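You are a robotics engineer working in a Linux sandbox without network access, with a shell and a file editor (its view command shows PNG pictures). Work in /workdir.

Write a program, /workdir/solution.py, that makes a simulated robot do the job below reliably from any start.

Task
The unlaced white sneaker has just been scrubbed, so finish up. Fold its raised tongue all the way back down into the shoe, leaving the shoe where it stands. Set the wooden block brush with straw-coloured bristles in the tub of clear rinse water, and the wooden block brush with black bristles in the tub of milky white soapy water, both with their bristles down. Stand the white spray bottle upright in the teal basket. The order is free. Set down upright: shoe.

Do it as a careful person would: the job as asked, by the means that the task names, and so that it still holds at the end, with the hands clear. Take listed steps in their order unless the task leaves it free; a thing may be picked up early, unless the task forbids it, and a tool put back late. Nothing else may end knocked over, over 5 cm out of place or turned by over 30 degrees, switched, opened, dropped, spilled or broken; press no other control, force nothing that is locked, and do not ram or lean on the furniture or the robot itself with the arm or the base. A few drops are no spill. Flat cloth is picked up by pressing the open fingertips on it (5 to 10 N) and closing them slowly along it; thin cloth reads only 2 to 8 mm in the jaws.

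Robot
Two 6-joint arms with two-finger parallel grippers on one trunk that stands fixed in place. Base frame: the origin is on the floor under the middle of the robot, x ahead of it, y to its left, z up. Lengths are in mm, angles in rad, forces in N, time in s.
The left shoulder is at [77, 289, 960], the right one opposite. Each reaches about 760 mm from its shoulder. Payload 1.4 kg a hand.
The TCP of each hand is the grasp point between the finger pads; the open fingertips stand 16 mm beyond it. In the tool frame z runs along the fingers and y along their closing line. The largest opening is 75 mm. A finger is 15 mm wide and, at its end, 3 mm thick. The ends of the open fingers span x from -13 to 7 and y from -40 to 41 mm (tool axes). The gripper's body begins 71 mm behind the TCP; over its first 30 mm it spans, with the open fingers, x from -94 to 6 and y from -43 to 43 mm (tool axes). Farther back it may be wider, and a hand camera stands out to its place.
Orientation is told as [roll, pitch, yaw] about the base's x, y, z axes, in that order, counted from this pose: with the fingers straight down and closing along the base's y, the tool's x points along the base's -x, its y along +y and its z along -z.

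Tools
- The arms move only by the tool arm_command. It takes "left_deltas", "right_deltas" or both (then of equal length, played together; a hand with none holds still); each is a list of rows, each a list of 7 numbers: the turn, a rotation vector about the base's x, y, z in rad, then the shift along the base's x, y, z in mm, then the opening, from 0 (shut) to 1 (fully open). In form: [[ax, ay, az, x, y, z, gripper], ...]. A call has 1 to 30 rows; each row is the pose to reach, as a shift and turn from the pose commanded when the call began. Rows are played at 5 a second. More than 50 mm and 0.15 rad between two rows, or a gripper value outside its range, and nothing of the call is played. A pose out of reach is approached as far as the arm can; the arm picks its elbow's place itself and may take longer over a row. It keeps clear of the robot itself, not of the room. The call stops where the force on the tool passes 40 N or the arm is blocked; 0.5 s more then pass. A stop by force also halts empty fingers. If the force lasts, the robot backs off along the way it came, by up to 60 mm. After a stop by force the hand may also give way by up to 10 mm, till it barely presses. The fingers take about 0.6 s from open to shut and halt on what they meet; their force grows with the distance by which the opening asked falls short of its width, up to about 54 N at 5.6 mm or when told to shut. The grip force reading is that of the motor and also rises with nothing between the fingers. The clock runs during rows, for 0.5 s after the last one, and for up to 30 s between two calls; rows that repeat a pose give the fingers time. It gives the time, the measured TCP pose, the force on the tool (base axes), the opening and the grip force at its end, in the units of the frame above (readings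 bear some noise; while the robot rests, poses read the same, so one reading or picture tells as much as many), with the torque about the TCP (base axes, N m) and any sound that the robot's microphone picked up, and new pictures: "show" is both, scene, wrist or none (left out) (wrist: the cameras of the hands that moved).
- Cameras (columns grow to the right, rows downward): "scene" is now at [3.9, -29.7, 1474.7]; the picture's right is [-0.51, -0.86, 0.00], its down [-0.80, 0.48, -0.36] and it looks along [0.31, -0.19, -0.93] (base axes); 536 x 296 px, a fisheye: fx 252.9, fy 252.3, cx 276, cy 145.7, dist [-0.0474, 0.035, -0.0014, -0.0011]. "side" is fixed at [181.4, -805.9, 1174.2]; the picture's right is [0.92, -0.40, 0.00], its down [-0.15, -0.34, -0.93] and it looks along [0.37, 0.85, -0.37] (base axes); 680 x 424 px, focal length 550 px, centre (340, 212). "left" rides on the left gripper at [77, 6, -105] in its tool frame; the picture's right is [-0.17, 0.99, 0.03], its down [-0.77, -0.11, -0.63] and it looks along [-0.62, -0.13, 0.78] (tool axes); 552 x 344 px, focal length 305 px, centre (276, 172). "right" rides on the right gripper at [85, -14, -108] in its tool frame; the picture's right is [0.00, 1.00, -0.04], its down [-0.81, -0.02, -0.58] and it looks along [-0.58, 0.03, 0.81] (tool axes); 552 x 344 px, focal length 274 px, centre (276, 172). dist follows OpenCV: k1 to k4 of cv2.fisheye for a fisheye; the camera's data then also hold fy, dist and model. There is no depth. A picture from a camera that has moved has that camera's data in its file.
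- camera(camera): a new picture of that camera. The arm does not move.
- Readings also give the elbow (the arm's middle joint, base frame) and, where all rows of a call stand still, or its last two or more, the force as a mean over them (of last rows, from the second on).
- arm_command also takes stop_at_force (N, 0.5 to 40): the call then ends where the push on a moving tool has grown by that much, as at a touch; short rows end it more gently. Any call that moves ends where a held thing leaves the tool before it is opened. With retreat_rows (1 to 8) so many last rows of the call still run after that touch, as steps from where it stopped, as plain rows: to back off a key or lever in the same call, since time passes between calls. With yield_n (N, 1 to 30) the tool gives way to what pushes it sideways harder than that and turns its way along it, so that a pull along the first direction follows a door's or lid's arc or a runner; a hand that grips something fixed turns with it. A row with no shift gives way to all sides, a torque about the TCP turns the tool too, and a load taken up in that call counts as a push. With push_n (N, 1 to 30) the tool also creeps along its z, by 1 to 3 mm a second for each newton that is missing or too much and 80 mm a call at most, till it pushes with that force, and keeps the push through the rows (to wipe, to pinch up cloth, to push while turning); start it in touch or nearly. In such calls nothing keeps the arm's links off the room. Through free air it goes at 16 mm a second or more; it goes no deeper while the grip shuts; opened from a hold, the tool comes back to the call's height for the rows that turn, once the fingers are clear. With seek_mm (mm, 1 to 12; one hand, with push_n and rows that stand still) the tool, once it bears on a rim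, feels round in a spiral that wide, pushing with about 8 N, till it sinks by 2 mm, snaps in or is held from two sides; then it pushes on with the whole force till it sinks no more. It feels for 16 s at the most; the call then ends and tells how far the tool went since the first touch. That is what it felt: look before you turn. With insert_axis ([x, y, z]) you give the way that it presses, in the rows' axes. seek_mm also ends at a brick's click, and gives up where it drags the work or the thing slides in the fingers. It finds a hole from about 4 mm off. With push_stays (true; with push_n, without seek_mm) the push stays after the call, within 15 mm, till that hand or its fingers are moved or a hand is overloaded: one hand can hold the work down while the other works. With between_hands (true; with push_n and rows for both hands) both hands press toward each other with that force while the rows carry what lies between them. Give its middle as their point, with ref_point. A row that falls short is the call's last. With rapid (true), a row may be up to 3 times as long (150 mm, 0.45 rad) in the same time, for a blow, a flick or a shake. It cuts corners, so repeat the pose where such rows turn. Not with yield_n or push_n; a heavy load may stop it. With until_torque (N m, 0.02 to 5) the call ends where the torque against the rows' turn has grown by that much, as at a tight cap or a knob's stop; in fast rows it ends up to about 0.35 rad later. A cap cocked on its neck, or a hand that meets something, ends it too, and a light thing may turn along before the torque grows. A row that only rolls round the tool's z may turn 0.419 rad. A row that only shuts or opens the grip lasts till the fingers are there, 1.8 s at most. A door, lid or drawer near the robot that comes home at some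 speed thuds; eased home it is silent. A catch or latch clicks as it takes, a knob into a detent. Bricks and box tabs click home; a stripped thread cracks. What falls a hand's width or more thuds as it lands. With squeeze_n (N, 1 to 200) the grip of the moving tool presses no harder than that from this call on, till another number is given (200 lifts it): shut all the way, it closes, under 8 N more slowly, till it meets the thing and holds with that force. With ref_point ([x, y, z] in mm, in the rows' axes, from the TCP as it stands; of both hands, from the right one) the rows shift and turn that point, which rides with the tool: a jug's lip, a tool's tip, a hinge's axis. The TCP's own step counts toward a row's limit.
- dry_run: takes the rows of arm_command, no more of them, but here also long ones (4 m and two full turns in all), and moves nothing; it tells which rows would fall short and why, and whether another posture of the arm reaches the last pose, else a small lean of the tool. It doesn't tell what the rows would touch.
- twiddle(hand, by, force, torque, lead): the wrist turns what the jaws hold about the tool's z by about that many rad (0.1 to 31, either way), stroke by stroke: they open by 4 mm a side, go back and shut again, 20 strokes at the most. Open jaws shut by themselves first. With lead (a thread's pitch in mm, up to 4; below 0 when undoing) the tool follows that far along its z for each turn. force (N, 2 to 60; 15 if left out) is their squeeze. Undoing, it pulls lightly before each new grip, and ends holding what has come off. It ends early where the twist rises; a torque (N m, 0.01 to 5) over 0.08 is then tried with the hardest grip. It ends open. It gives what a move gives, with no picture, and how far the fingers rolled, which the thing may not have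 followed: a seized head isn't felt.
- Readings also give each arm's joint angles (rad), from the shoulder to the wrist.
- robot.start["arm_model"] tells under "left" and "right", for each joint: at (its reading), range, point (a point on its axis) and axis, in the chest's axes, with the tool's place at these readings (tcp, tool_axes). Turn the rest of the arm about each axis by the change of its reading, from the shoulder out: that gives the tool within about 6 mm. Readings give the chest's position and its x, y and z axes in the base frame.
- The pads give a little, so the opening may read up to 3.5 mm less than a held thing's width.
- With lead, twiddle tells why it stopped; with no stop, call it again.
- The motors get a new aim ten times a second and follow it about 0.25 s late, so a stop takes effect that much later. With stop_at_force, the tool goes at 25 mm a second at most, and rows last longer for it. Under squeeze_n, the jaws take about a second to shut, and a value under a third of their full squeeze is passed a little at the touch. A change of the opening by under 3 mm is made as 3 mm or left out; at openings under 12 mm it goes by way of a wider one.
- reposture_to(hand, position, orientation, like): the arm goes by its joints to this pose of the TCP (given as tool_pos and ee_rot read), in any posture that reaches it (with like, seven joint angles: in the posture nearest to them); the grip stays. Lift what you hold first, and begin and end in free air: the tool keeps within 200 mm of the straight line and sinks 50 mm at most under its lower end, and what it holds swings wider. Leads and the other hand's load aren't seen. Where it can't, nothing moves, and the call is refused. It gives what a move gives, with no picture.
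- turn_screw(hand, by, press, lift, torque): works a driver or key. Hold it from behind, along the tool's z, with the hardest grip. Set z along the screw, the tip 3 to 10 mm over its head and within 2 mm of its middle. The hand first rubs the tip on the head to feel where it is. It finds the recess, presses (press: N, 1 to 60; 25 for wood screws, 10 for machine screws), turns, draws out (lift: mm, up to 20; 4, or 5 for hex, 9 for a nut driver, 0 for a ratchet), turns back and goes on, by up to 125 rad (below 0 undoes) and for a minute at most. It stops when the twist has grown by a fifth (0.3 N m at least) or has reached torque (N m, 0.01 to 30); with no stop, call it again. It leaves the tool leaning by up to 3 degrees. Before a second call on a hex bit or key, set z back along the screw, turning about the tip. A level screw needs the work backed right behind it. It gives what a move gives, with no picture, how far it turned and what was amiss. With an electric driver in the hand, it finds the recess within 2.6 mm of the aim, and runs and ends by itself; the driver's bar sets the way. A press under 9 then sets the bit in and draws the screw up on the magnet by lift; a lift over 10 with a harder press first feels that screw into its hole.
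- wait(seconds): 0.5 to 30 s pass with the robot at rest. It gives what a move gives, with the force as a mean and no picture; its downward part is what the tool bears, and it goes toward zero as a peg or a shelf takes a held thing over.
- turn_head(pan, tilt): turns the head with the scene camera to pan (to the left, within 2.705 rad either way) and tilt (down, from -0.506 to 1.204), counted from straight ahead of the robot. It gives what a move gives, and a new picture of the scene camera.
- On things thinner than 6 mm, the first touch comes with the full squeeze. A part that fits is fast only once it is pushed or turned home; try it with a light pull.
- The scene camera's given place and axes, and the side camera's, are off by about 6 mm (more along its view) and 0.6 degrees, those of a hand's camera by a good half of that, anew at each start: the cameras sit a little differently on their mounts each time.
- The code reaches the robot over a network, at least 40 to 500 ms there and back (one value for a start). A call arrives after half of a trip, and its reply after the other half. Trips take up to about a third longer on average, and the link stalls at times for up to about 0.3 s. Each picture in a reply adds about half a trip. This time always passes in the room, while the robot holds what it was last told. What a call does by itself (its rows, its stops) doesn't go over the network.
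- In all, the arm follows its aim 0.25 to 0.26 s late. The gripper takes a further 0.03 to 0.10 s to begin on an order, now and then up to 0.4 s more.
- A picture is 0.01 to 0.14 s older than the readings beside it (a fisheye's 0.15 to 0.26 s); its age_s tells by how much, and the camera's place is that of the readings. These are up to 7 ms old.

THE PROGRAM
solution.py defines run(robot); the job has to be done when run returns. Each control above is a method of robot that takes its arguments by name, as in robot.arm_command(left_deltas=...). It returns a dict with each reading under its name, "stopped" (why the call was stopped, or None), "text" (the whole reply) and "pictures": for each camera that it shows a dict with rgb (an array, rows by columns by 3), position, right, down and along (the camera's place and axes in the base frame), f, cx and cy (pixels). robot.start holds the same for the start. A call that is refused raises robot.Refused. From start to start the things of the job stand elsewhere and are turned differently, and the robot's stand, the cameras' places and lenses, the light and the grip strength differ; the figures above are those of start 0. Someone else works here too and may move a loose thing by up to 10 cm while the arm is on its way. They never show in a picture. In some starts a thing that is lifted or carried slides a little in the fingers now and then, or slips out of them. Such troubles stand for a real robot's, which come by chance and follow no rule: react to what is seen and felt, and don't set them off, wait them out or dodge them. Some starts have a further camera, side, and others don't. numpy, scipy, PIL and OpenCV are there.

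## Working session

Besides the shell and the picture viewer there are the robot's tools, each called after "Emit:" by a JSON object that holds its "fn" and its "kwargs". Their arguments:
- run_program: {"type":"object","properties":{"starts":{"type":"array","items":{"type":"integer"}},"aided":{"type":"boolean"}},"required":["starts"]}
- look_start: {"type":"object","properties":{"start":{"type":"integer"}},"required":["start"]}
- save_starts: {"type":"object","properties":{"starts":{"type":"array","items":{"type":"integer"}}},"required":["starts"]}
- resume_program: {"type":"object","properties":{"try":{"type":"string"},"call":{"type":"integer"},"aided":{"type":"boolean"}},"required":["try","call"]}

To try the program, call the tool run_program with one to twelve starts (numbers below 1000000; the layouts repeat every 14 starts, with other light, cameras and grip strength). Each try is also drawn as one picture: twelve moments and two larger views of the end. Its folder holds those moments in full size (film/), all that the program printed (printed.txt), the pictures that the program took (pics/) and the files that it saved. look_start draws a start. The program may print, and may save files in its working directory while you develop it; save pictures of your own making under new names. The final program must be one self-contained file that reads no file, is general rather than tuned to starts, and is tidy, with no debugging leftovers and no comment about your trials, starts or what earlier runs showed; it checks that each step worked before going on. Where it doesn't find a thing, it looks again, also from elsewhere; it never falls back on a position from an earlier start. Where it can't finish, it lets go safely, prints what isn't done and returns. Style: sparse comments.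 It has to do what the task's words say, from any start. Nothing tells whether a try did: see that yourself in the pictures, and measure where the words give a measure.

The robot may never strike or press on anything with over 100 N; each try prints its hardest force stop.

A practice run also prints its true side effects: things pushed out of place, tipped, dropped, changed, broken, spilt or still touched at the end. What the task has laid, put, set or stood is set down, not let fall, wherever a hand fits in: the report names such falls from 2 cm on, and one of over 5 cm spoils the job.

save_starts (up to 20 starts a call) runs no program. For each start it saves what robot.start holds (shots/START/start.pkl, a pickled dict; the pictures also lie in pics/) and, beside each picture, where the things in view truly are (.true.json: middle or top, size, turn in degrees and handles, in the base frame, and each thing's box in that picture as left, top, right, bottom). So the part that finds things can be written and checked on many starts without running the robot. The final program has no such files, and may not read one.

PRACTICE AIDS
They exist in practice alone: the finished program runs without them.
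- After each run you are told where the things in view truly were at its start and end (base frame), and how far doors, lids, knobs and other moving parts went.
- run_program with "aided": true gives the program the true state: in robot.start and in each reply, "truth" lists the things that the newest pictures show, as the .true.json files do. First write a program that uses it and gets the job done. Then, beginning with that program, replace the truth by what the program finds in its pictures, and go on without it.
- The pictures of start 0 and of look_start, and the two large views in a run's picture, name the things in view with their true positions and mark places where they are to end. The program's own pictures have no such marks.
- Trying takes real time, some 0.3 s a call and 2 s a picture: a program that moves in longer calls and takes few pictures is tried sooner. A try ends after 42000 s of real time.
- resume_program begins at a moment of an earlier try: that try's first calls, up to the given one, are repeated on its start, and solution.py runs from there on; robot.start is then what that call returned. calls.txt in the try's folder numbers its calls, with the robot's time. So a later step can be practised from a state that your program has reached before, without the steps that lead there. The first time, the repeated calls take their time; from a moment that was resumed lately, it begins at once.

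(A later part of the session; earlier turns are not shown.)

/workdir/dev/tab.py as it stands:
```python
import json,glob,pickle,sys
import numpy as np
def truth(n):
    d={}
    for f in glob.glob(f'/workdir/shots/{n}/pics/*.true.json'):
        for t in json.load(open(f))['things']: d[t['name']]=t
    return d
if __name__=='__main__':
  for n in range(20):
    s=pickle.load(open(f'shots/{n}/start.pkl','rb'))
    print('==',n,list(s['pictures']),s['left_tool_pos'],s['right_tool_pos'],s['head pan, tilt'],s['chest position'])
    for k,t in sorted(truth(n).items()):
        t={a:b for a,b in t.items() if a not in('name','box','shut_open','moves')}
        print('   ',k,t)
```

View /workdir/dev/m_side0.png

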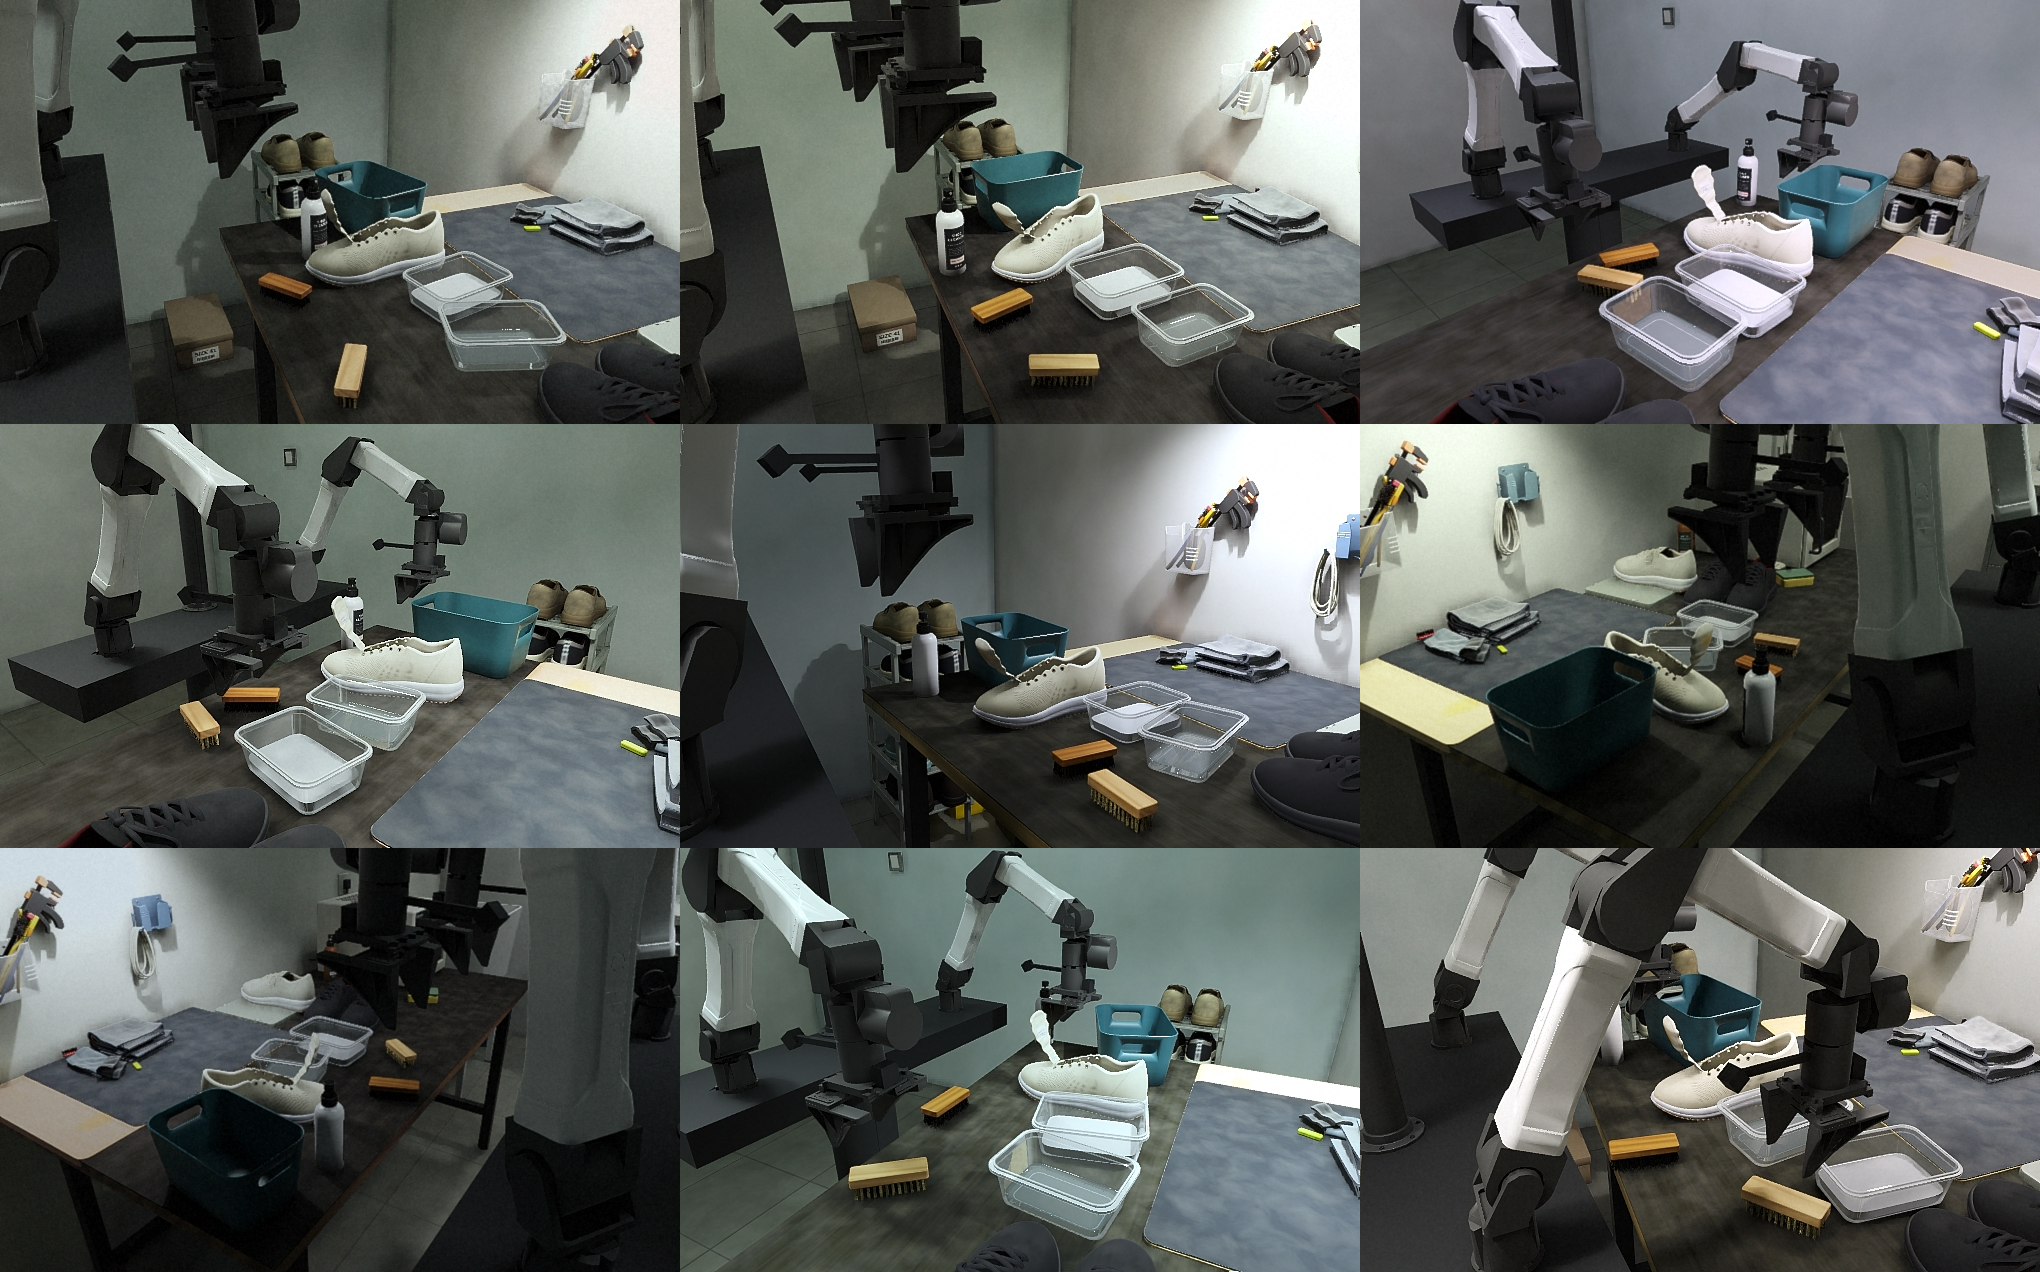

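View /workdir/dev/m_scene0.png

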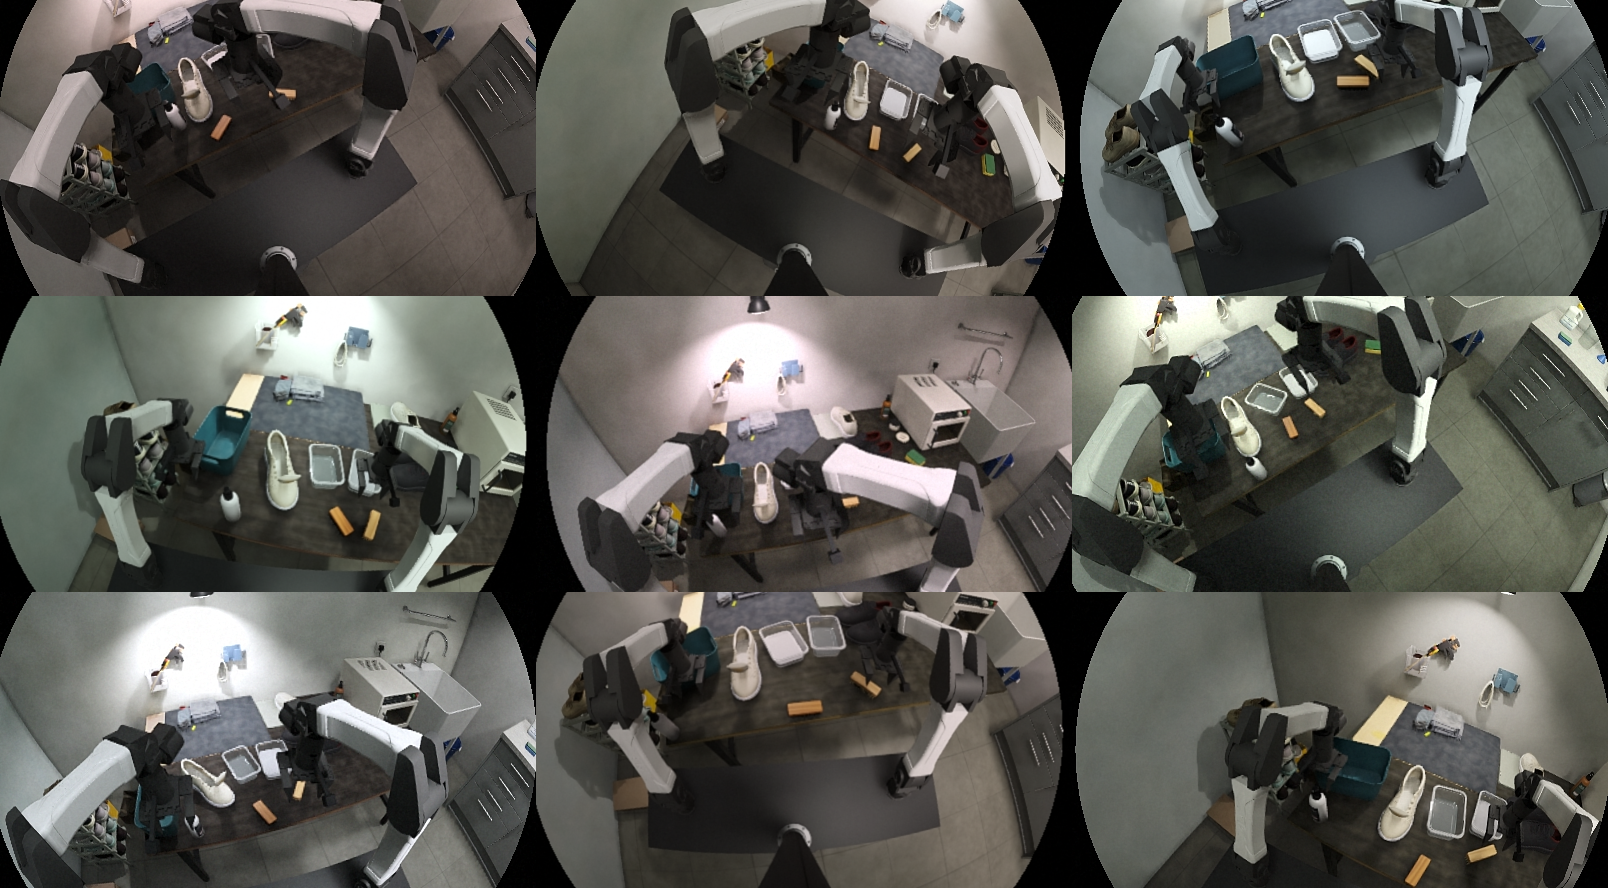

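Emit:
{"fn": "save_starts", "kwargs": {"starts": [20,21,22,23,24,25,26,27,28,29,30,31,32,33,34,35,36,37,38,39]}}

```text
shots/20: start.pkl, pics/000_scene.true.json, pics/000_right.true.json, pics/000_left.true.json, pics/000_side.true.json
shots/21: start.pkl, pics/000_scene.true.json, pics/000_right.true.json, pics/000_left.true.json, pics/000_side.true.json
shots/22: start.pkl, pics/000_scene.true.json, pics/000_right.true.json, pics/000_left.true.json, pics/000_side.true.json
shots/23: start.pkl, pics/000_scene.true.json, pics/000_right.true.json, pics/000_left.true.json, pics/000_side.true.json
shots/24: start.pkl, pics/000_scene.true.json, pics/000_right.true.json, pics/000_left.true.json, pics/000_side.true.json
shots/25: start.pkl, pics/000_scene.true.json, pics/000_right.true.json, pics/000_left.true.json, pics/000_side.true.json
shots/26: start.pkl, pics/000_scene.true.json, pics/000_right.true.json, pics/000_left.true.json, pics/000_side.true.json
shots/27: start.pkl, pics/000_scene.true.json, pics/000_right.true.json, pics/000_left.true.json, pics/000_side.true.json
shots/28: start.pkl, pics/000_scene.true.json, pics/000_right.true.json, pics/000_left.true.json, pics/000_side.true.json
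shots/29: start.pkl, pics/000_scene.true.json, pics/000_right.true.json, pics/000_left.true.json, pics/000_side.true.json
shots/30: start.pkl, pics/000_scene.true.json, pics/000_right.true.json, pics/000_left.true.json, pics/000_side.true.json
shots/31: start.pkl, pics/000_scene.true.json, pics/000_right.true.json, pics/000_left.true.json, pics/000_side.true.json
shots/32: start.pkl, pics/000_scene.true.json, pics/000_right.true.json, pics/000_left.true.json, pics/000_side.true.json
shots/33: start.pkl, pics/000_scene.true.json, pics/000_right.true.json, pics/000_left.true.json, pics/000_side.true.json
shots/34: start.pkl, pics/000_scene.true.json, pics/000_right.true.json, pics/000_left.true.json, pics/000_side.true.json
shots/35: start.pkl, pics/000_scene.true.json, pics/000_right.true.json, pics/000_left.true.json, pics/000_side.true.json
shots/36: start.pkl, pics/000_scene.true.json, pics/000_right.true.json, pics/000_left.true.json, pics/000_side.true.json
shots/37: start.pkl, pics/000_scene.true.json, pics/000_right.true.json, pics/000_left.true.json, pics/000_side.true.json
shots/38: start.pkl, pics/000_scene.true.json, pics/000_right.true.json, pics/000_left.true.json, pics/000_side.true.json
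shots/39: start.pkl, pics/000_scene.true.json, pics/000_right.true.json, pics/000_left.true.json, pics/000_side.true.json
```

```bash
cd /workdir; cat > dev/tab2.py <<'E'
from tab import *
def f(t,k):
    if k not in t: return ' '*20
    x=t[k]; c=x.get('centre',x.get('top'))
    return '%4d %4d y%4d L%3d'%(c[0],c[1],x.get('yaw',0),max(x['size']))+('T' if x.get('tilt',0)>5 else ' ')
for l in range(14):
  for n in range(l,40,14):
    t=truth(n); s=pickle.load(open(f'/workdir/shots/{n}/start.pkl','rb'))
    z=t['unlaced white sneaker']['foot_top_z'][0]
    print('%2d z%d'%(n,z),'|'.join(f(t,k) for k in ['unlaced white sneaker','pale shoe brush','black bristle brush','rinse box','suds box','shoe cleaner bottle','teal basket']),t.get('sneaker tongue',{}).get('now'),np.round(s['left_tool_pos']).astype(int),np.round(s['right_tool_pos']).astype(int))
names=set()
for n in range(40): names|=set(truth(n))
print(names)
for n in range(40):
    s=pickle.load(open(f'/workdir/shots/{n}/start.pkl','rb'))
    print(n,{k:(p['rgb'].shape[:2],p['f'],p['cx'],p['cy'],p.get('dist')is not None) for k,p in s['pictures'].items()})
E
cd dev; python3 tab2.py
```

```text
 0 z705  591  -17 y 173 L262 | 418 -286 y-123 L 92 | 407  -46 y -56 L 89 | 632 -304 y-111 L 90 | 662 -164 y -81 L 93 | 507   78 y  17 L134 | 661  161 y -78 L223  96.9 [312 115 987] [ 296 -148  987]
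14 z705  591  -17 y 173 L262 | 418 -286 y-123 L 92 | 407  -46 y -56 L 89 | 632 -304 y-111 L 90 | 662 -164 y -81 L 93 | 507   78 y  17 L134 |                     96.9 [262  73 987] [ 333 -210  986]
28 z705  591  -17 y 173 L262 | 418 -286 y-123 L 92 | 407  -46 y -56 L 89 | 632 -304 y-111 L 90 | 662 -164 y -81 L 93 | 507   78 y  17 L134 |                     96.9 [261  76 987] [ 288 -168 1030]
 1 z686  602   52 y-165 L254 | 463 -235 y 155 L 89 | 448  -78 y-168 L 94 | 666 -242 y -90 L 87 | 651 -104 y -88 L 98 | 429   95 y  10 L130 |                     112.6 [ 303  141 1016] [ 296 -154 1006]
15 z686  602   52 y-165 L254 | 463 -235 y 155 L 89 | 448  -78 y-168 L 94 | 666 -243 y -90 L 87 | 650 -104 y -88 L 98 | 429   95 y  10 L130 | 651  246 y 179 L212  112.6 [300 146 962] [ 348 -186  963]Traceback (most recent call last):
  File "/workdir/dev/tab2.py", line 9, in <module>
    z=t['unlaced white sneaker']['foot_top_z'][0]
      ~^^^^^^^^^^^^^^^^^^^^^^^^^
KeyError: 'unlaced white sneaker'
```

```bash
cd /workdir/dev; sed -i "s/z=t\['unlaced white sneaker'\]\['foot_top_z'\]\[0\]/z=min(x['foot_top_z'][0] for x in t.values() if 'foot_top_z' in x)/" tab2.py; python3 tab2.py
```

```text
 0 z705  591  -17 y 173 L262 | 418 -286 y-123 L 92 | 407  -46 y -56 L 89 | 632 -304 y-111 L 90 | 662 -164 y -81 L 93 | 507   78 y  17 L134 | 661  161 y -78 L223  96.9 [312 115 987] [ 296 -148  987]
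14 z705  591  -17 y 173 L262 | 418 -286 y-123 L 92 | 407  -46 y -56 L 89 | 632 -304 y-111 L 90 | 662 -164 y -81 L 93 | 507   78 y  17 L134 |                     96.9 [262  73 987] [ 333 -210  986]
28 z705  591  -17 y 173 L262 | 418 -286 y-123 L 92 | 407  -46 y -56 L 89 | 632 -304 y-111 L 90 | 662 -164 y -81 L 93 | 507   78 y  17 L134 |                     96.9 [261  76 987] [ 288 -168 1030]
 1 z686  602   52 y-165 L254 | 463 -235 y 155 L 89 | 448  -78 y-168 L 94 | 666 -242 y -90 L 87 | 651 -104 y -88 L 98 | 429   95 y  10 L130 |                     112.6 [ 303  141 1016] [ 296 -154 1006]
15 z686  602   52 y-165 L254 | 463 -235 y 155 L 89 | 448  -78 y-168 L 94 | 666 -243 y -90 L 87 | 650 -104 y -88 L 98 | 429   95 y  10 L130 | 651  246 y 179 L212  112.6 [300 146 962] [ 348 -186  963]
29 z686                     | 463 -235 y 155 L 89 | 448  -78 y-168 L 94 | 666 -242 y -90 L 87 | 651 -104 y -88 L 98 | 429   95 y  10 L130 |                     112.6 [267 454 987] [ 299 -147  963]
 2 z780  593    0 y-169 L291 | 514 -273 y-154 L114 | 465 -196 y  72 L111 | 707 -296 y -85 L111 | 697 -138 y -91 L116 | 398  243 y   9 L149 | 661  218 y  95 L243  100.4 [498 301 887] [ 397 -302  884]
16 z780  593    0 y-169 L291 | 514 -273 y-154 L114 | 465 -196 y  72 L111 | 707 -296 y -85 L111 | 697 -138 y -91 L116 | 398  243 y   9 L149 | 662  218 y  95 L243  100.4 [498 298 885] [ 397 -302  884]
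30 z780  593    0 y-169 L291 | 514 -273 y-154 L114 | 465 -196 y  72 L111 | 707 -296 y -85 L111 | 697 -138 y -91 L116 | 398  243 y   9 L149 | 661  218 y  95 L243  100.4 [497 300 885] [ 397 -301  884]
 3 z776  508   -6 y-166 L289 | 329 -333 y -23 L104 | 340 -223 y-148 L101 | 548 -170 y -87 L101 | 538 -330 y  75 L105 | 335  133 y  92 L148 | 597  217 y -10 L248  100.4 [397 297 886] [ 397 -303  884]
17 z776  508   -6 y-166 L289 | 329 -333 y -23 L104 | 340 -223 y-148 L101 | 548 -170 y -87 L101 | 538 -330 y  75 L105 | 335  133 y  92 L148 | 597  217 y -10 L248  100.4 [397 302 886] [ 398 -299  885]
31 z776  508   -6 y-166 L289 | 329 -333 y -23 L104 | 340 -223 y-148 L101 | 548 -170 y -87 L101 | 538 -330 y  75 L105 | 335  133 y  92 L148 | 597  217 y -10 L248  100.4 [397 301 885] [ 397 -299  884]
 4 z688  585  115 y-179 L255 | 500 -203 y -89 L 94 | 526  -92 y  -2 L 87 | 678 -138 y -67 L 91 | 685   -7 y -84 L 91 | 443  300 y 146 L130 | 628  304 y -88 L216  112.8 [343 192 964] [267 -60 966]
18 z688  585  115 y-179 L255 | 500 -203 y -89 L 94 | 526  -92 y  -2 L 87 | 678 -138 y -67 L 91 | 685   -7 y -84 L 91 | 443  300 y 146 L130 |                     112.8 [246 482 988] [ 315 -105  966]
32 z688                     | 500 -203 y -89 L 94 | 526  -92 y  -2 L 87 | 678 -139 y -67 L 91 | 685   -7 y -84 L 91 | 443  300 y 146 L130 |                     112.8 [245 482 965] [ 308 -125  966]
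 5 z679  525   25 y-179 L251 | 452 -252 y  13 L 88 | 429 -135 y  -7 L 86 | 580 -112 y -56 L 85 | 597 -261 y  89 L 90 | 337   37 y 101 L128 | 541  204 y  85 L216  92.3 [320  96 975] [ 362 -230  954]
19 z679                     | 452 -252 y  13 L 88 | 429 -135 y  -7 L 86 | 580 -112 y -56 L 85 | 597 -261 y  89 L 90 | 337   37 y 101 L128 | 541  204 y  85 L216  92.3 [277 441 953] [ 275 -190 1018]
33 z679  525   25 y-179 L251 | 452 -252 y  13 L 88 | 429 -135 y  -7 L 86 | 580 -112 y -56 L 85 | 597 -261 y  89 L 90 | 337   37 y 101 L128 | 541  204 y  85 L216  92.3 [323  85 955] [ 297 -152 1002]
 6 z685  605   58 y-137 L253 | 512 -282 y 149 L 92 | 444 -129 y  24 L 97 | 670  -89 y -73 L 90 | 667 -224 y -89 L102 | 424  117 y -28 L129 | 518  242 y 176 L212  96.0 [305 129 986] [ 336 -205  960]
20 z685  605   58 y-137 L253 | 512 -282 y 149 L 92 | 444 -129 y  24 L 97 | 670  -89 y -73 L 90 | 667 -224 y -89 L102 | 424  117 y -28 L129 | 518  242 y 176 L212  96.0 [316  95 961] [ 254 -100 1017]
34 z685  605   58 y-137 L253 | 513 -282 y 149 L 92 | 444 -129 y  24 L 97 | 670  -88 y -73 L 90 | 667 -224 y -89 L102 | 424  117 y -28 L129 | 518  242 y 176 L212  96.0 [302 136 962] [ 289 -165 1019]
 7 z774  546  136 y-178 L288 | 436 -289 y  46 L113 | 353  -65 y  93 L109 | 668 -174 y -90 L110 | 636   -9 y -71 L114 | 309  400 y 127 L147 | 574  357 y -63 L248  97.4 [398 297 885] [ 394 -303  884]
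21 z774  546  136 y-178 L288 | 436 -289 y  46 L113 | 353  -65 y  93 L109 | 668 -174 y -90 L110 | 636   -9 y -71 L114 | 309  400 y 127 L147 | 574  357 y -63 L248  97.4 [397 301 884] [ 394 -303  884]
35 z774  546  136 y-178 L288 | 436 -289 y  46 L113 | 353  -65 y  93 L109 | 668 -174 y -90 L110 | 636   -9 y -71 L114 | 309  400 y 127 L147 | 574  357 y -63 L248  97.4 [397 297 885] [ 393 -297  884]
 8 z770  488   20 y 175 L283 | 400 -294 y 121 L112 | 283  -93 y -13 L102 | 505 -133 y -86 L109 | 552 -303 y -99 L107 | 350  267 y-114 L145 | 533  234 y  97 L251  100.4 [399 298 887] [ 398 -299  884]
22 z770  488   20 y 175 L283 | 400 -294 y 121 L112 | 283  -93 y -13 L102 | 505 -133 y -86 L109 | 552 -303 y -99 L107 | 350  267 y-114 L145 | 533  234 y  97 L251  100.4 [399 303 885] [ 397 -299  884]
36 z770  488   20 y 175 L283 | 400 -294 y 121 L112 | 283  -93 y -13 L102 | 505 -133 y -86 L109 | 552 -303 y -99 L107 | 350  267 y-114 L145 | 533  234 y  97 L251  100.4 [399 303 886] [ 397 -302  884]
 9 z765  544   53 y 178 L285 | 383 -231 y   3 L112 | 402  -46 y   8 L108 | 623 -254 y -78 L109 | 622  -98 y  82 L113 | 387  297 y-105 L146 | 586  272 y  16 L244  94.9 [397 302 886] [ 397 -299  884]
23 z765  544   53 y 178 L285 | 383 -231 y   3 L112 | 402  -46 y   8 L108 | 623 -254 y -78 L109 | 622  -98 y  82 L113 | 387  297 y-105 L146 | 586  272 y  16 L244  94.9 [396 298 885] [ 397 -299  884]
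37 z765  544   53 y 178 L285 | 383 -231 y   3 L112 | 402  -46 y   8 L108 | 623 -254 y -78 L109 | 622  -98 y  82 L113 | 387  297 y-105 L146 | 586  272 y  16 L244  94.9 [397 301 885] [ 397 -303  884]
10 z693  511   62 y-175 L259 | 357 -251 y -28 L 95 | 459  -91 y -68 L 98 | 529 -230 y -87 L 92 | 597  -90 y -91 L103 | 329   77 y -72 L133 | 536  252 y   4 L236  109.6 [ 268  454 1006] [ 343 -195  973]
24 z693  511   62 y-175 L259 | 357 -251 y -28 L 95 | 459  -91 y -68 L 98 | 529 -230 y -87 L 92 | 597  -90 y -91 L103 | 329   77 y -72 L133 | 536  252 y   4 L236  109.6 [304 135 974] [ 311 -120  973]
38 z693  511   62 y-175 L259 | 357 -251 y -28 L 95 | 459  -91 y -68 L 98 | 529 -230 y -87 L 92 | 597  -90 y -91 L103 | 329   77 y -72 L133 | 536  252 y   4 L236  109.6 [312 115 974] [ 339 -202  973]
11 z777  520   96 y 169 L287 | 376 -313 y  49 L116 | 395 -116 y  19 L102 | 599  -61 y -89 L113 | 613 -212 y -84 L106 | 289  159 y -91 L147 | 503  315 y-171 L250  113.5 [306 303 885] [ 398 -300  884]
25 z777  520   96 y 169 L287 | 376 -313 y  49 L116 | 395 -116 y  19 L102 | 599  -61 y -89 L113 | 613 -212 y -84 L106 | 289  159 y -91 L147 | 503  315 y-171 L250  113.5 [307 300 885] [ 398 -303  884]
39 z777  520   96 y 169 L287 | 376 -313 y  49 L116 | 395 -116 y  19 L102 | 599  -61 y -89 L113 | 613 -212 y -84 L106 | 289  159 y -91 L147 | 503  315 y-171 L250  113.5 [307 298 885] [ 398 -300  884]
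12 z675  548   35 y-179 L253 | 378 -358 y  83 L 95 | 453  -89 y-126 L 96 | 598 -244 y -98 L 92 | 626  -99 y -96 L100 | 401  282 y 104 L129 | 563  215 y -82 L226  92.6 [321  91 952] [ 311 -120  952]
26 z675  548   35 y-179 L253 | 378 -358 y  83 L 95 | 453  -89 y-126 L 96 | 598 -244 y -98 L 92 | 626  -99 y -96 L100 | 401  282 y 104 L129 | 563  215 y -82 L226  92.6 [317 100 979] [ 351 -180  952]
13 z767  572   79 y-177 L281 | 498 -181 y -56 L111 | 384    0 y -82 L100 | 684 -206 y  96 L108 | 656  -62 y  89 L105 | 393  284 y 128 L144 | 556  286 y -90 L234  110.0 [306 300 885] [ 398 -300  884]
27 z767  572   79 y-177 L281 | 498 -181 y -56 L111 | 384    0 y -82 L100 | 684 -206 y  96 L108 | 656  -62 y  89 L105 | 393  284 y 128 L144 | 556  286 y -90 L234  110.0 [306 300 885] [ 398 -301  884]
{'unlaced white sneaker', 'rinse box', 'soapy water box', 'sponge', 'shoe cleaner bottle', 'black trainer', 'suds box', 'basket', 'shoe cleaner spray button', 'teal basket', 'shoe cleaner spray top', 'black bristle brush', 'pale shoe brush', 'sneaker tongue', 'rinse water box'}
0 {'scene': ((296, 536), 252.9, 276.0, 145.7, True), 'right': ((344, 552), 273.7, 276.0, 172.0, False), 'left': ((344, 552), 305.0, 276.0, 172.0, False), 'side': ((424, 680), 550.1, 340.0, 212.0, False)}
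1 {'scene': ((296, 536), 238.8, 260.9, 151.3, True), 'right': ((344, 552), 320.3, 276.0, 172.0, False), 'left': ((344, 552), 269.8, 276.0, 172.0, False), 'side': ((424, 680), 554.2, 340.0, 212.0, False)}
2 {'scene': ((296, 536), 241.0, 275.4, 144.3, True), 'right': ((344, 552), 304.9, 276.0, 172.0, False), 'left': ((344, 552), 297.7, 276.0, 172.0, False), 'side': ((424, 680), 447.7, 340.0, 212.0, False)}
3 {'scene': ((296, 536), 233.6, 257.2, 144.5, True), 'right': ((344, 552), 286.7, 276.0, 172.0, False), 'left': ((344, 552), 299.1, 276.0, 172.0, False), 'side': ((424, 680), 458.7, 340.0, 212.0, False)}
4 {'scene': ((296, 536), 234.0, 278.7, 155.1, True), 'right': ((344, 552), 321.0, 276.0, 172.0, False), 'left': ((344, 552), 297.8, 276.0, 172.0, False), 'side': ((424, 680), 582.5, 340.0, 212.0, False)}
5 {'scene': ((296, 536), 245.0, 257.4, 152.2, True), 'right': ((344, 552), 323.2, 276.0, 172.0, False), 'left': ((344, 552), 319.9, 276.0, 172.0, False), 'side': ((424, 680), 582.5, 340.0, 212.0, False)}
6 {'scene': ((296, 536), 251.8, 261.3, 150.8, True), 'right': ((344, 552), 317.8, 276.0, 172.0, False), 'left': ((344, 552), 266.3, 276.0, 172.0, False), 'side': ((424, 680), 489.0, 340.0, 212.0, False)}
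7 {'scene': ((296, 536), 234.3, 258.1, 140.8, True), 'right': ((344, 552), 323.2, 276.0, 172.0, False), 'left': ((344, 552), 264.2, 276.0, 172.0, False), 'side': ((424, 680), 460.7, 340.0, 212.0, False)}
8 {'scene': ((296, 536), 239.7, 271.0, 156.9, True), 'right': ((344, 552), 292.3, 276.0, 172.0, False), 'left': ((344, 552), 292.6, 276.0, 172.0, False), 'side': ((424, 680), 582.5, 340.0, 212.0, False)}
9 {'scene': ((296, 536), 255.9, 268.9, 148.0, True), 'right': ((344, 552), 259.5, 276.0, 172.0, False), 'left': ((344, 552), 299.5, 276.0, 172.0, False), 'side': ((424, 680), 445.6, 340.0, 212.0, False)}
10 {'scene': ((296, 536), 241.7, 262.9, 139.4, True), 'right': ((344, 552), 299.9, 276.0, 172.0, False), 'left': ((344, 552), 296.8, 276.0, 172.0, False), 'side': ((424, 680), 520.8, 340.0, 212.0, False)}
11 {'scene': ((296, 536), 236.9, 264.3, 150.6, True), 'right': ((344, 552), 268.3, 276.0, 172.0, False), 'left': ((344, 552), 326.2, 276.0, 172.0, False), 'side': ((424, 680), 475.4, 340.0, 212.0, False)}
12 {'scene': ((296, 536), 230.6, 264.1, 150.4, True), 'right': ((344, 552), 258.9, 276.0, 172.0, False), 'left': ((344, 552), 326.5, 276.0, 172.0, False), 'side': ((424, 680), 508.9, 340.0, 212.0, False)}
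13 {'scene': ((296, 536), 244.9, 260.3, 143.5, True), 'right': ((344, 552), 273.3, 276.0, 172.0, False), 'left': ((344, 552), 277.7, 276.0, 172.0, False), 'side': ((424, 680), 440.0, 340.0, 212.0, False)}
14 {'scene': ((296, 536), 238.9, 284.1, 156.9, True), 'right': ((344, 552), 297.8, 276.0, 172.0, False), 'left': ((344, 552), 274.8, 276.0, 172.0, False), 'side': ((424, 680), 447.4, 340.0, 212.0, False)}
15 {'scene': ((296, 536), 253.5, 267.4, 146.0, True), 'right': ((344, 552), 312.4, 276.0, 172.0, False), 'left': ((344, 552), 269.1, 276.0, 172.0, False), 'side': ((424, 680), 582.5, 340.0, 212.0, False)}
16 {'scene': ((296, 536), 236.5, 274.1, 153.3, True), 'right': ((344, 552), 293.8, 276.0, 172.0, False), 'left': ((344, 552), 305.1, 276.0, 172.0, False), 'side': ((424, 680), 443.0, 340.0, 212.0, False)}
17 {'scene': ((296, 536), 249.9, 266.7, 149.6, True), 'right': ((344, 552), 272.8, 276.0, 172.0, False), 'left': ((344, 552), 296.5, 276.0, 172.0, False), 'side': ((424, 680), 447.6, 340.0, 212.0, False)}
18 {'scene': ((296, 536), 244.5, 265.2, 143.8, True), 'right': ((344, 552), 303.7, 276.0, 172.0, False), 'left': ((344, 552), 268.1, 276.0, 172.0, False), 'side': ((424, 680), 470.0, 340.0, 212.0, False)}
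19 {'scene': ((296, 536), 239.5, 261.2, 148.6, True), 'right': ((344, 552), 316.0, 276.0, 172.0, False), 'left': ((344, 552), 282.6, 276.0, 172.0, False), 'side': ((424, 680), 582.5, 340.0, 212.0, False)}
20 {'scene': ((296, 536), 235.0, 282.4, 141.2, True), 'right': ((344, 552), 294.8, 276.0, 172.0, False), 'left': ((344, 552), 270.7, 276.0, 172.0, False), 'side': ((424, 680), 545.9, 340.0, 212.0, False)}
21 {'scene': ((296, 536), 239.9, 269.4, 153.5, True), 'right': ((344, 552), 280.4, 276.0, 172.0, False), 'left': ((344, 552), 286.8, 276.0, 172.0, False), 'side': ((424, 680), 450.0, 340.0, 212.0, False)}
22 {'scene': ((296, 536), 226.9, 266.0, 155.2, True), 'right': ((344, 552), 314.6, 276.0, 172.0, False), 'left': ((344, 552), 269.6, 276.0, 172.0, False), 'side': ((424, 680), 567.3, 340.0, 212.0, False)}
23 {'scene': ((296, 536), 233.9, 266.9, 139.1, True), 'right': ((344, 552), 311.8, 276.0, 172.0, False), 'left': ((344, 552), 296.5, 276.0, 172.0, False), 'side': ((424, 680), 447.4, 340.0, 212.0, False)}
24 {'scene': ((296, 536), 246.5, 259.9, 147.8, True), 'right': ((344, 552), 277.2, 276.0, 172.0, False), 'left': ((344, 552), 303.1, 276.0, 172.0, False), 'side': ((424, 680), 472.9, 340.0, 212.0, False)}
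25 {'scene': ((296, 536), 231.5, 263.5, 143.3, True), 'right': ((344, 552), 300.7, 276.0, 172.0, False), 'left': ((344, 552), 324.5, 276.0, 172.0, False), 'side': ((424, 680), 496.8, 340.0, 212.0, False)}
26 {'scene': ((296, 536), 235.1, 277.2, 150.7, True), 'right': ((344, 552), 282.8, 276.0, 172.0, False), 'left': ((344, 552), 274.6, 276.0, 172.0, False), 'side': ((424, 680), 582.5, 340.0, 212.0, False)}
27 {'scene': ((296, 536), 238.0, 273.5, 140.9, True), 'right': ((344, 552), 327.6, 276.0, 172.0, False), 'left': ((344, 552), 301.5, 276.0, 172.0, False), 'side': ((424, 680), 487.3, 340.0, 212.0, False)}
28 {'scene': ((296, 536), 234.7, 269.4, 151.4, True), 'right': ((344, 552), 320.9, 276.0, 172.0, False), 'left': ((344, 552), 281.5, 276.0, 172.0, False), 'side': ((424, 680), 444.3, 340.0, 212.0, False)}
29 {'scene': ((296, 536), 260.7, 271.3, 144.4, True), 'right': ((344, 552), 263.7, 276.0, 172.0, False), 'left': ((344, 552), 309.6, 276.0, 172.0, False), 'side': ((424, 680), 561.7, 340.0, 212.0, False)}
30 {'scene': ((296, 536), 243.7, 254.4, 147.7, True), 'right': ((344, 552), 323.1, 276.0, 172.0, False), 'left': ((344, 552), 260.3, 276.0, 172.0, False), 'side': ((424, 680), 446.3, 340.0, 212.0, False)}
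31 {'scene': ((296, 536), 255.2, 255.1, 150.4, True), 'right': ((344, 552), 299.6, 276.0, 172.0, False), 'left': ((344, 552), 283.4, 276.0, 172.0, False), 'side': ((424, 680), 470.0, 340.0, 212.0, False)}
32 {'scene': ((296, 536), 223.1, 283.1, 147.2, True), 'right': ((344, 552), 269.9, 276.0, 172.0, False), 'left': ((344, 552), 260.2, 276.0, 172.0, False), 'side': ((424, 680), 452.7, 340.0, 212.0, False)}
33 {'scene': ((296, 536), 232.9, 271.2, 148.1, True), 'right': ((344, 552), 258.6, 276.0, 172.0, False), 'left': ((344, 552), 285.6, 276.0, 172.0, False), 'side': ((424, 680), 582.5, 340.0, 212.0, False)}
34 {'scene': ((296, 536), 244.0, 270.4, 151.2, True), 'right': ((344, 552), 286.8, 276.0, 172.0, False), 'left': ((344, 552), 269.3, 276.0, 172.0, False), 'side': ((424, 680), 547.2, 340.0, 212.0, False)}
35 {'scene': ((296, 536), 251.3, 272.0, 147.2, True), 'right': ((344, 552), 268.6, 276.0, 172.0, False), 'left': ((344, 552), 319.8, 276.0, 172.0, False), 'side': ((424, 680), 582.5, 340.0, 212.0, False)}
36 {'scene': ((296, 536), 239.3, 273.7, 145.3, True), 'right': ((344, 552), 306.8, 276.0, 172.0, False), 'left': ((344, 552), 324.0, 276.0, 172.0, False), 'side': ((424, 680), 489.4, 340.0, 212.0, False)}
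37 {'scene': ((296, 536), 253.8, 266.6, 150.2, True), 'right': ((344, 552), 283.7, 276.0, 172.0, False), 'left': ((344, 552), 273.1, 276.0, 172.0, False), 'side': ((424, 680), 582.5, 340.0, 212.0, False)}
38 {'scene': ((296, 536), 246.8, 260.0, 152.1, True), 'right': ((344, 552), 266.5, 276.0, 172.0, False), 'left': ((344, 552), 290.5, 276.0, 172.0, False), 'side': ((424, 680), 495.1, 340.0, 212.0, False)}
39 {'scene': ((296, 536), 240.8, 278.6, 146.7, True), 'right': ((344, 552), 305.7, 276.0, 172.0, False), 'left': ((344, 552), 280.2, 276.0, 172.0, False), 'side': ((424, 680), 441.7, 340.0, 212.0, False)}
```

```bash
cd /workdir; python3 -c "
import cv2,numpy as np
ims=[cv2.imread(f'shots/{n}/pics/000_{cam}.png') for n in [1,3,5,8,10,13] for cam in ['left','right']]
cv2.imwrite(f'dev/m.png',np.vstack([np.hstack(ims[i*3:i*3+3]) for i in range(4)]))
"
python3 - <<'E'
import pickle,numpy as np
from scipy.spatial.transform import Rotation as Rot
np.set_printoptions(precision=2,suppress=True,linewidth=200)
R0=np.diag([-1.,1,-1])
for n in range(14):
    s=pickle.load(open(f'/workdir/shots/{n}/start.pkl','rb'))
    o=[]
    for h in ['left','right']:
        R=Rot.from_euler('xyz',s[h+'_ee_rot']).as_matrix()@R0
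        p=s['pictures'][h]; m=s['arm_model'][h]
        P=np.array(m['point']);T=np.array(m['tool_axes'])
        o+=[R.T@(p['position']-s[h+'_tool_pos']),R.T@p['along'],T@(P[6]-m['tcp']),T@m['axis'][6]]
    print(*o)
E
```

```text
[  77.64    6.26 -104.99] [-0.62 -0.13  0.77] [ -43.94   -0.01 -130.99] [ 0.  0. -1.] [  85.54  -14.25 -107.38] [-0.58  0.03  0.81] [ -44.01    0.02 -130.98] [-0.  0.  1.]
[  81.8     4.36 -106.35] [-0.62 -0.05  0.78] [ -44.04   -0.08 -130.99] [-0. -0. -1.] [  88.13   -3.81 -109.87] [-0.56  0.05  0.83] [ -44.05    0.08 -131.03] [ 0. -0.  1.]
[  87.72    4.57 -110.27] [-0.57 -0.01  0.82] [ -43.99   -0.03 -130.98] [-0. -0. -1.] [  84.2    -6.74 -108.07] [-0.66 -0.    0.75] [ -44.04   -0.07 -130.99] [-0.  0.  1.]
[  82.22   13.23 -104.64] [-0.55 -0.08  0.83] [ -44.03    0.02 -130.96] [-0. -0. -1.] [  89.5   -13.87 -109.51] [-0.57  0.05  0.82] [ -43.92    0.02 -130.97] [ 0. -0.  1.]
[  79.01    1.96 -107.39] [-0.56  0.    0.83] [ -44.02   -0.06 -131.06] [ 0. -0. -1.] [  78.3    -7.48 -104.26] [-0.59  0.08  0.8 ] [ -43.95    0.05 -131.06] [ 0. -0.  1.]
[  79.6     8.12 -105.23] [-0.58 -0.09  0.81] [ -44.      0.08 -130.97] [-0.  0. -1.] [  82.8    -6.86 -106.24] [-0.55  0.06  0.84] [ -44.     -0.   -131.04] [ 0. -0.  1.]
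[  80.19    4.77 -105.84] [-0.58 -0.01  0.81] [ -44.02   -0.   -130.98] [-0. -0. -1.] [  83.72   -1.68 -110.04] [-0.58  0.05  0.81] [ -43.97    0.01 -131.05] [-0.  0.  1.]
[  84.02    4.31 -109.56] [-0.58 -0.11  0.81] [ -44.01   -0.07 -130.97] [-0. -0. -1.] [  79.11  -12.48 -105.22] [-0.62  0.08  0.78] [ -43.93    0.01 -130.95] [0. 0. 1.]
[  85.59   12.05 -108.7 ] [-0.57 -0.07  0.82] [ -43.98   -0.07 -130.98] [-0.  0. -1.] [  86.25   -6.49 -108.54] [-0.58  0.02  0.82] [ -43.99    0.06 -130.94] [-0. -0.  1.]
[  85.46    2.91 -107.04] [-0.58 -0.06  0.81] [ -44.01    0.07 -130.94] [-0. -0. -1.] [  78.91   -8.67 -106.6 ] [-0.62  0.02  0.79] [ -44.04    0.01 -131.  ] [-0.  0.  1.]
[  78.79    6.09 -105.74] [-0.67 -0.05  0.74] [ -44.01    0.07 -130.99] [ 0.  0. -1.] [  84.47   -6.23 -109.8 ] [-0.55  0.06  0.83] [ -44.     -0.04 -131.04] [-0. -0.  1.]
[  87.58    2.77 -107.34] [-0.64 -0.09  0.77] [ -44.01   -0.02 -130.94] [-0. -0. -1.] [  85.06  -13.63 -104.81] [-0.63 -0.    0.77] [ -43.96   -0.02 -131.03] [ 0. -0.  1.]
[  83.32    8.67 -106.2 ] [-0.55 -0.11  0.83] [ -43.94    0.02 -130.93] [ 0. -0. -1.] [  81.01  -13.85 -107.12] [-0.66  0.05  0.75] [ -43.97    0.07 -131.01] [ 0. -0.  1.]
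[  82.9     5.17 -109.02] [-0.63 -0.05  0.77] [ -44.     -0.07 -130.97] [-0.  0. -1.] [  85.96   -7.78 -105.4 ] [-0.62  0.02  0.79] [ -44.04   -0.02 -131.06] [-0. -0.  1.]
```

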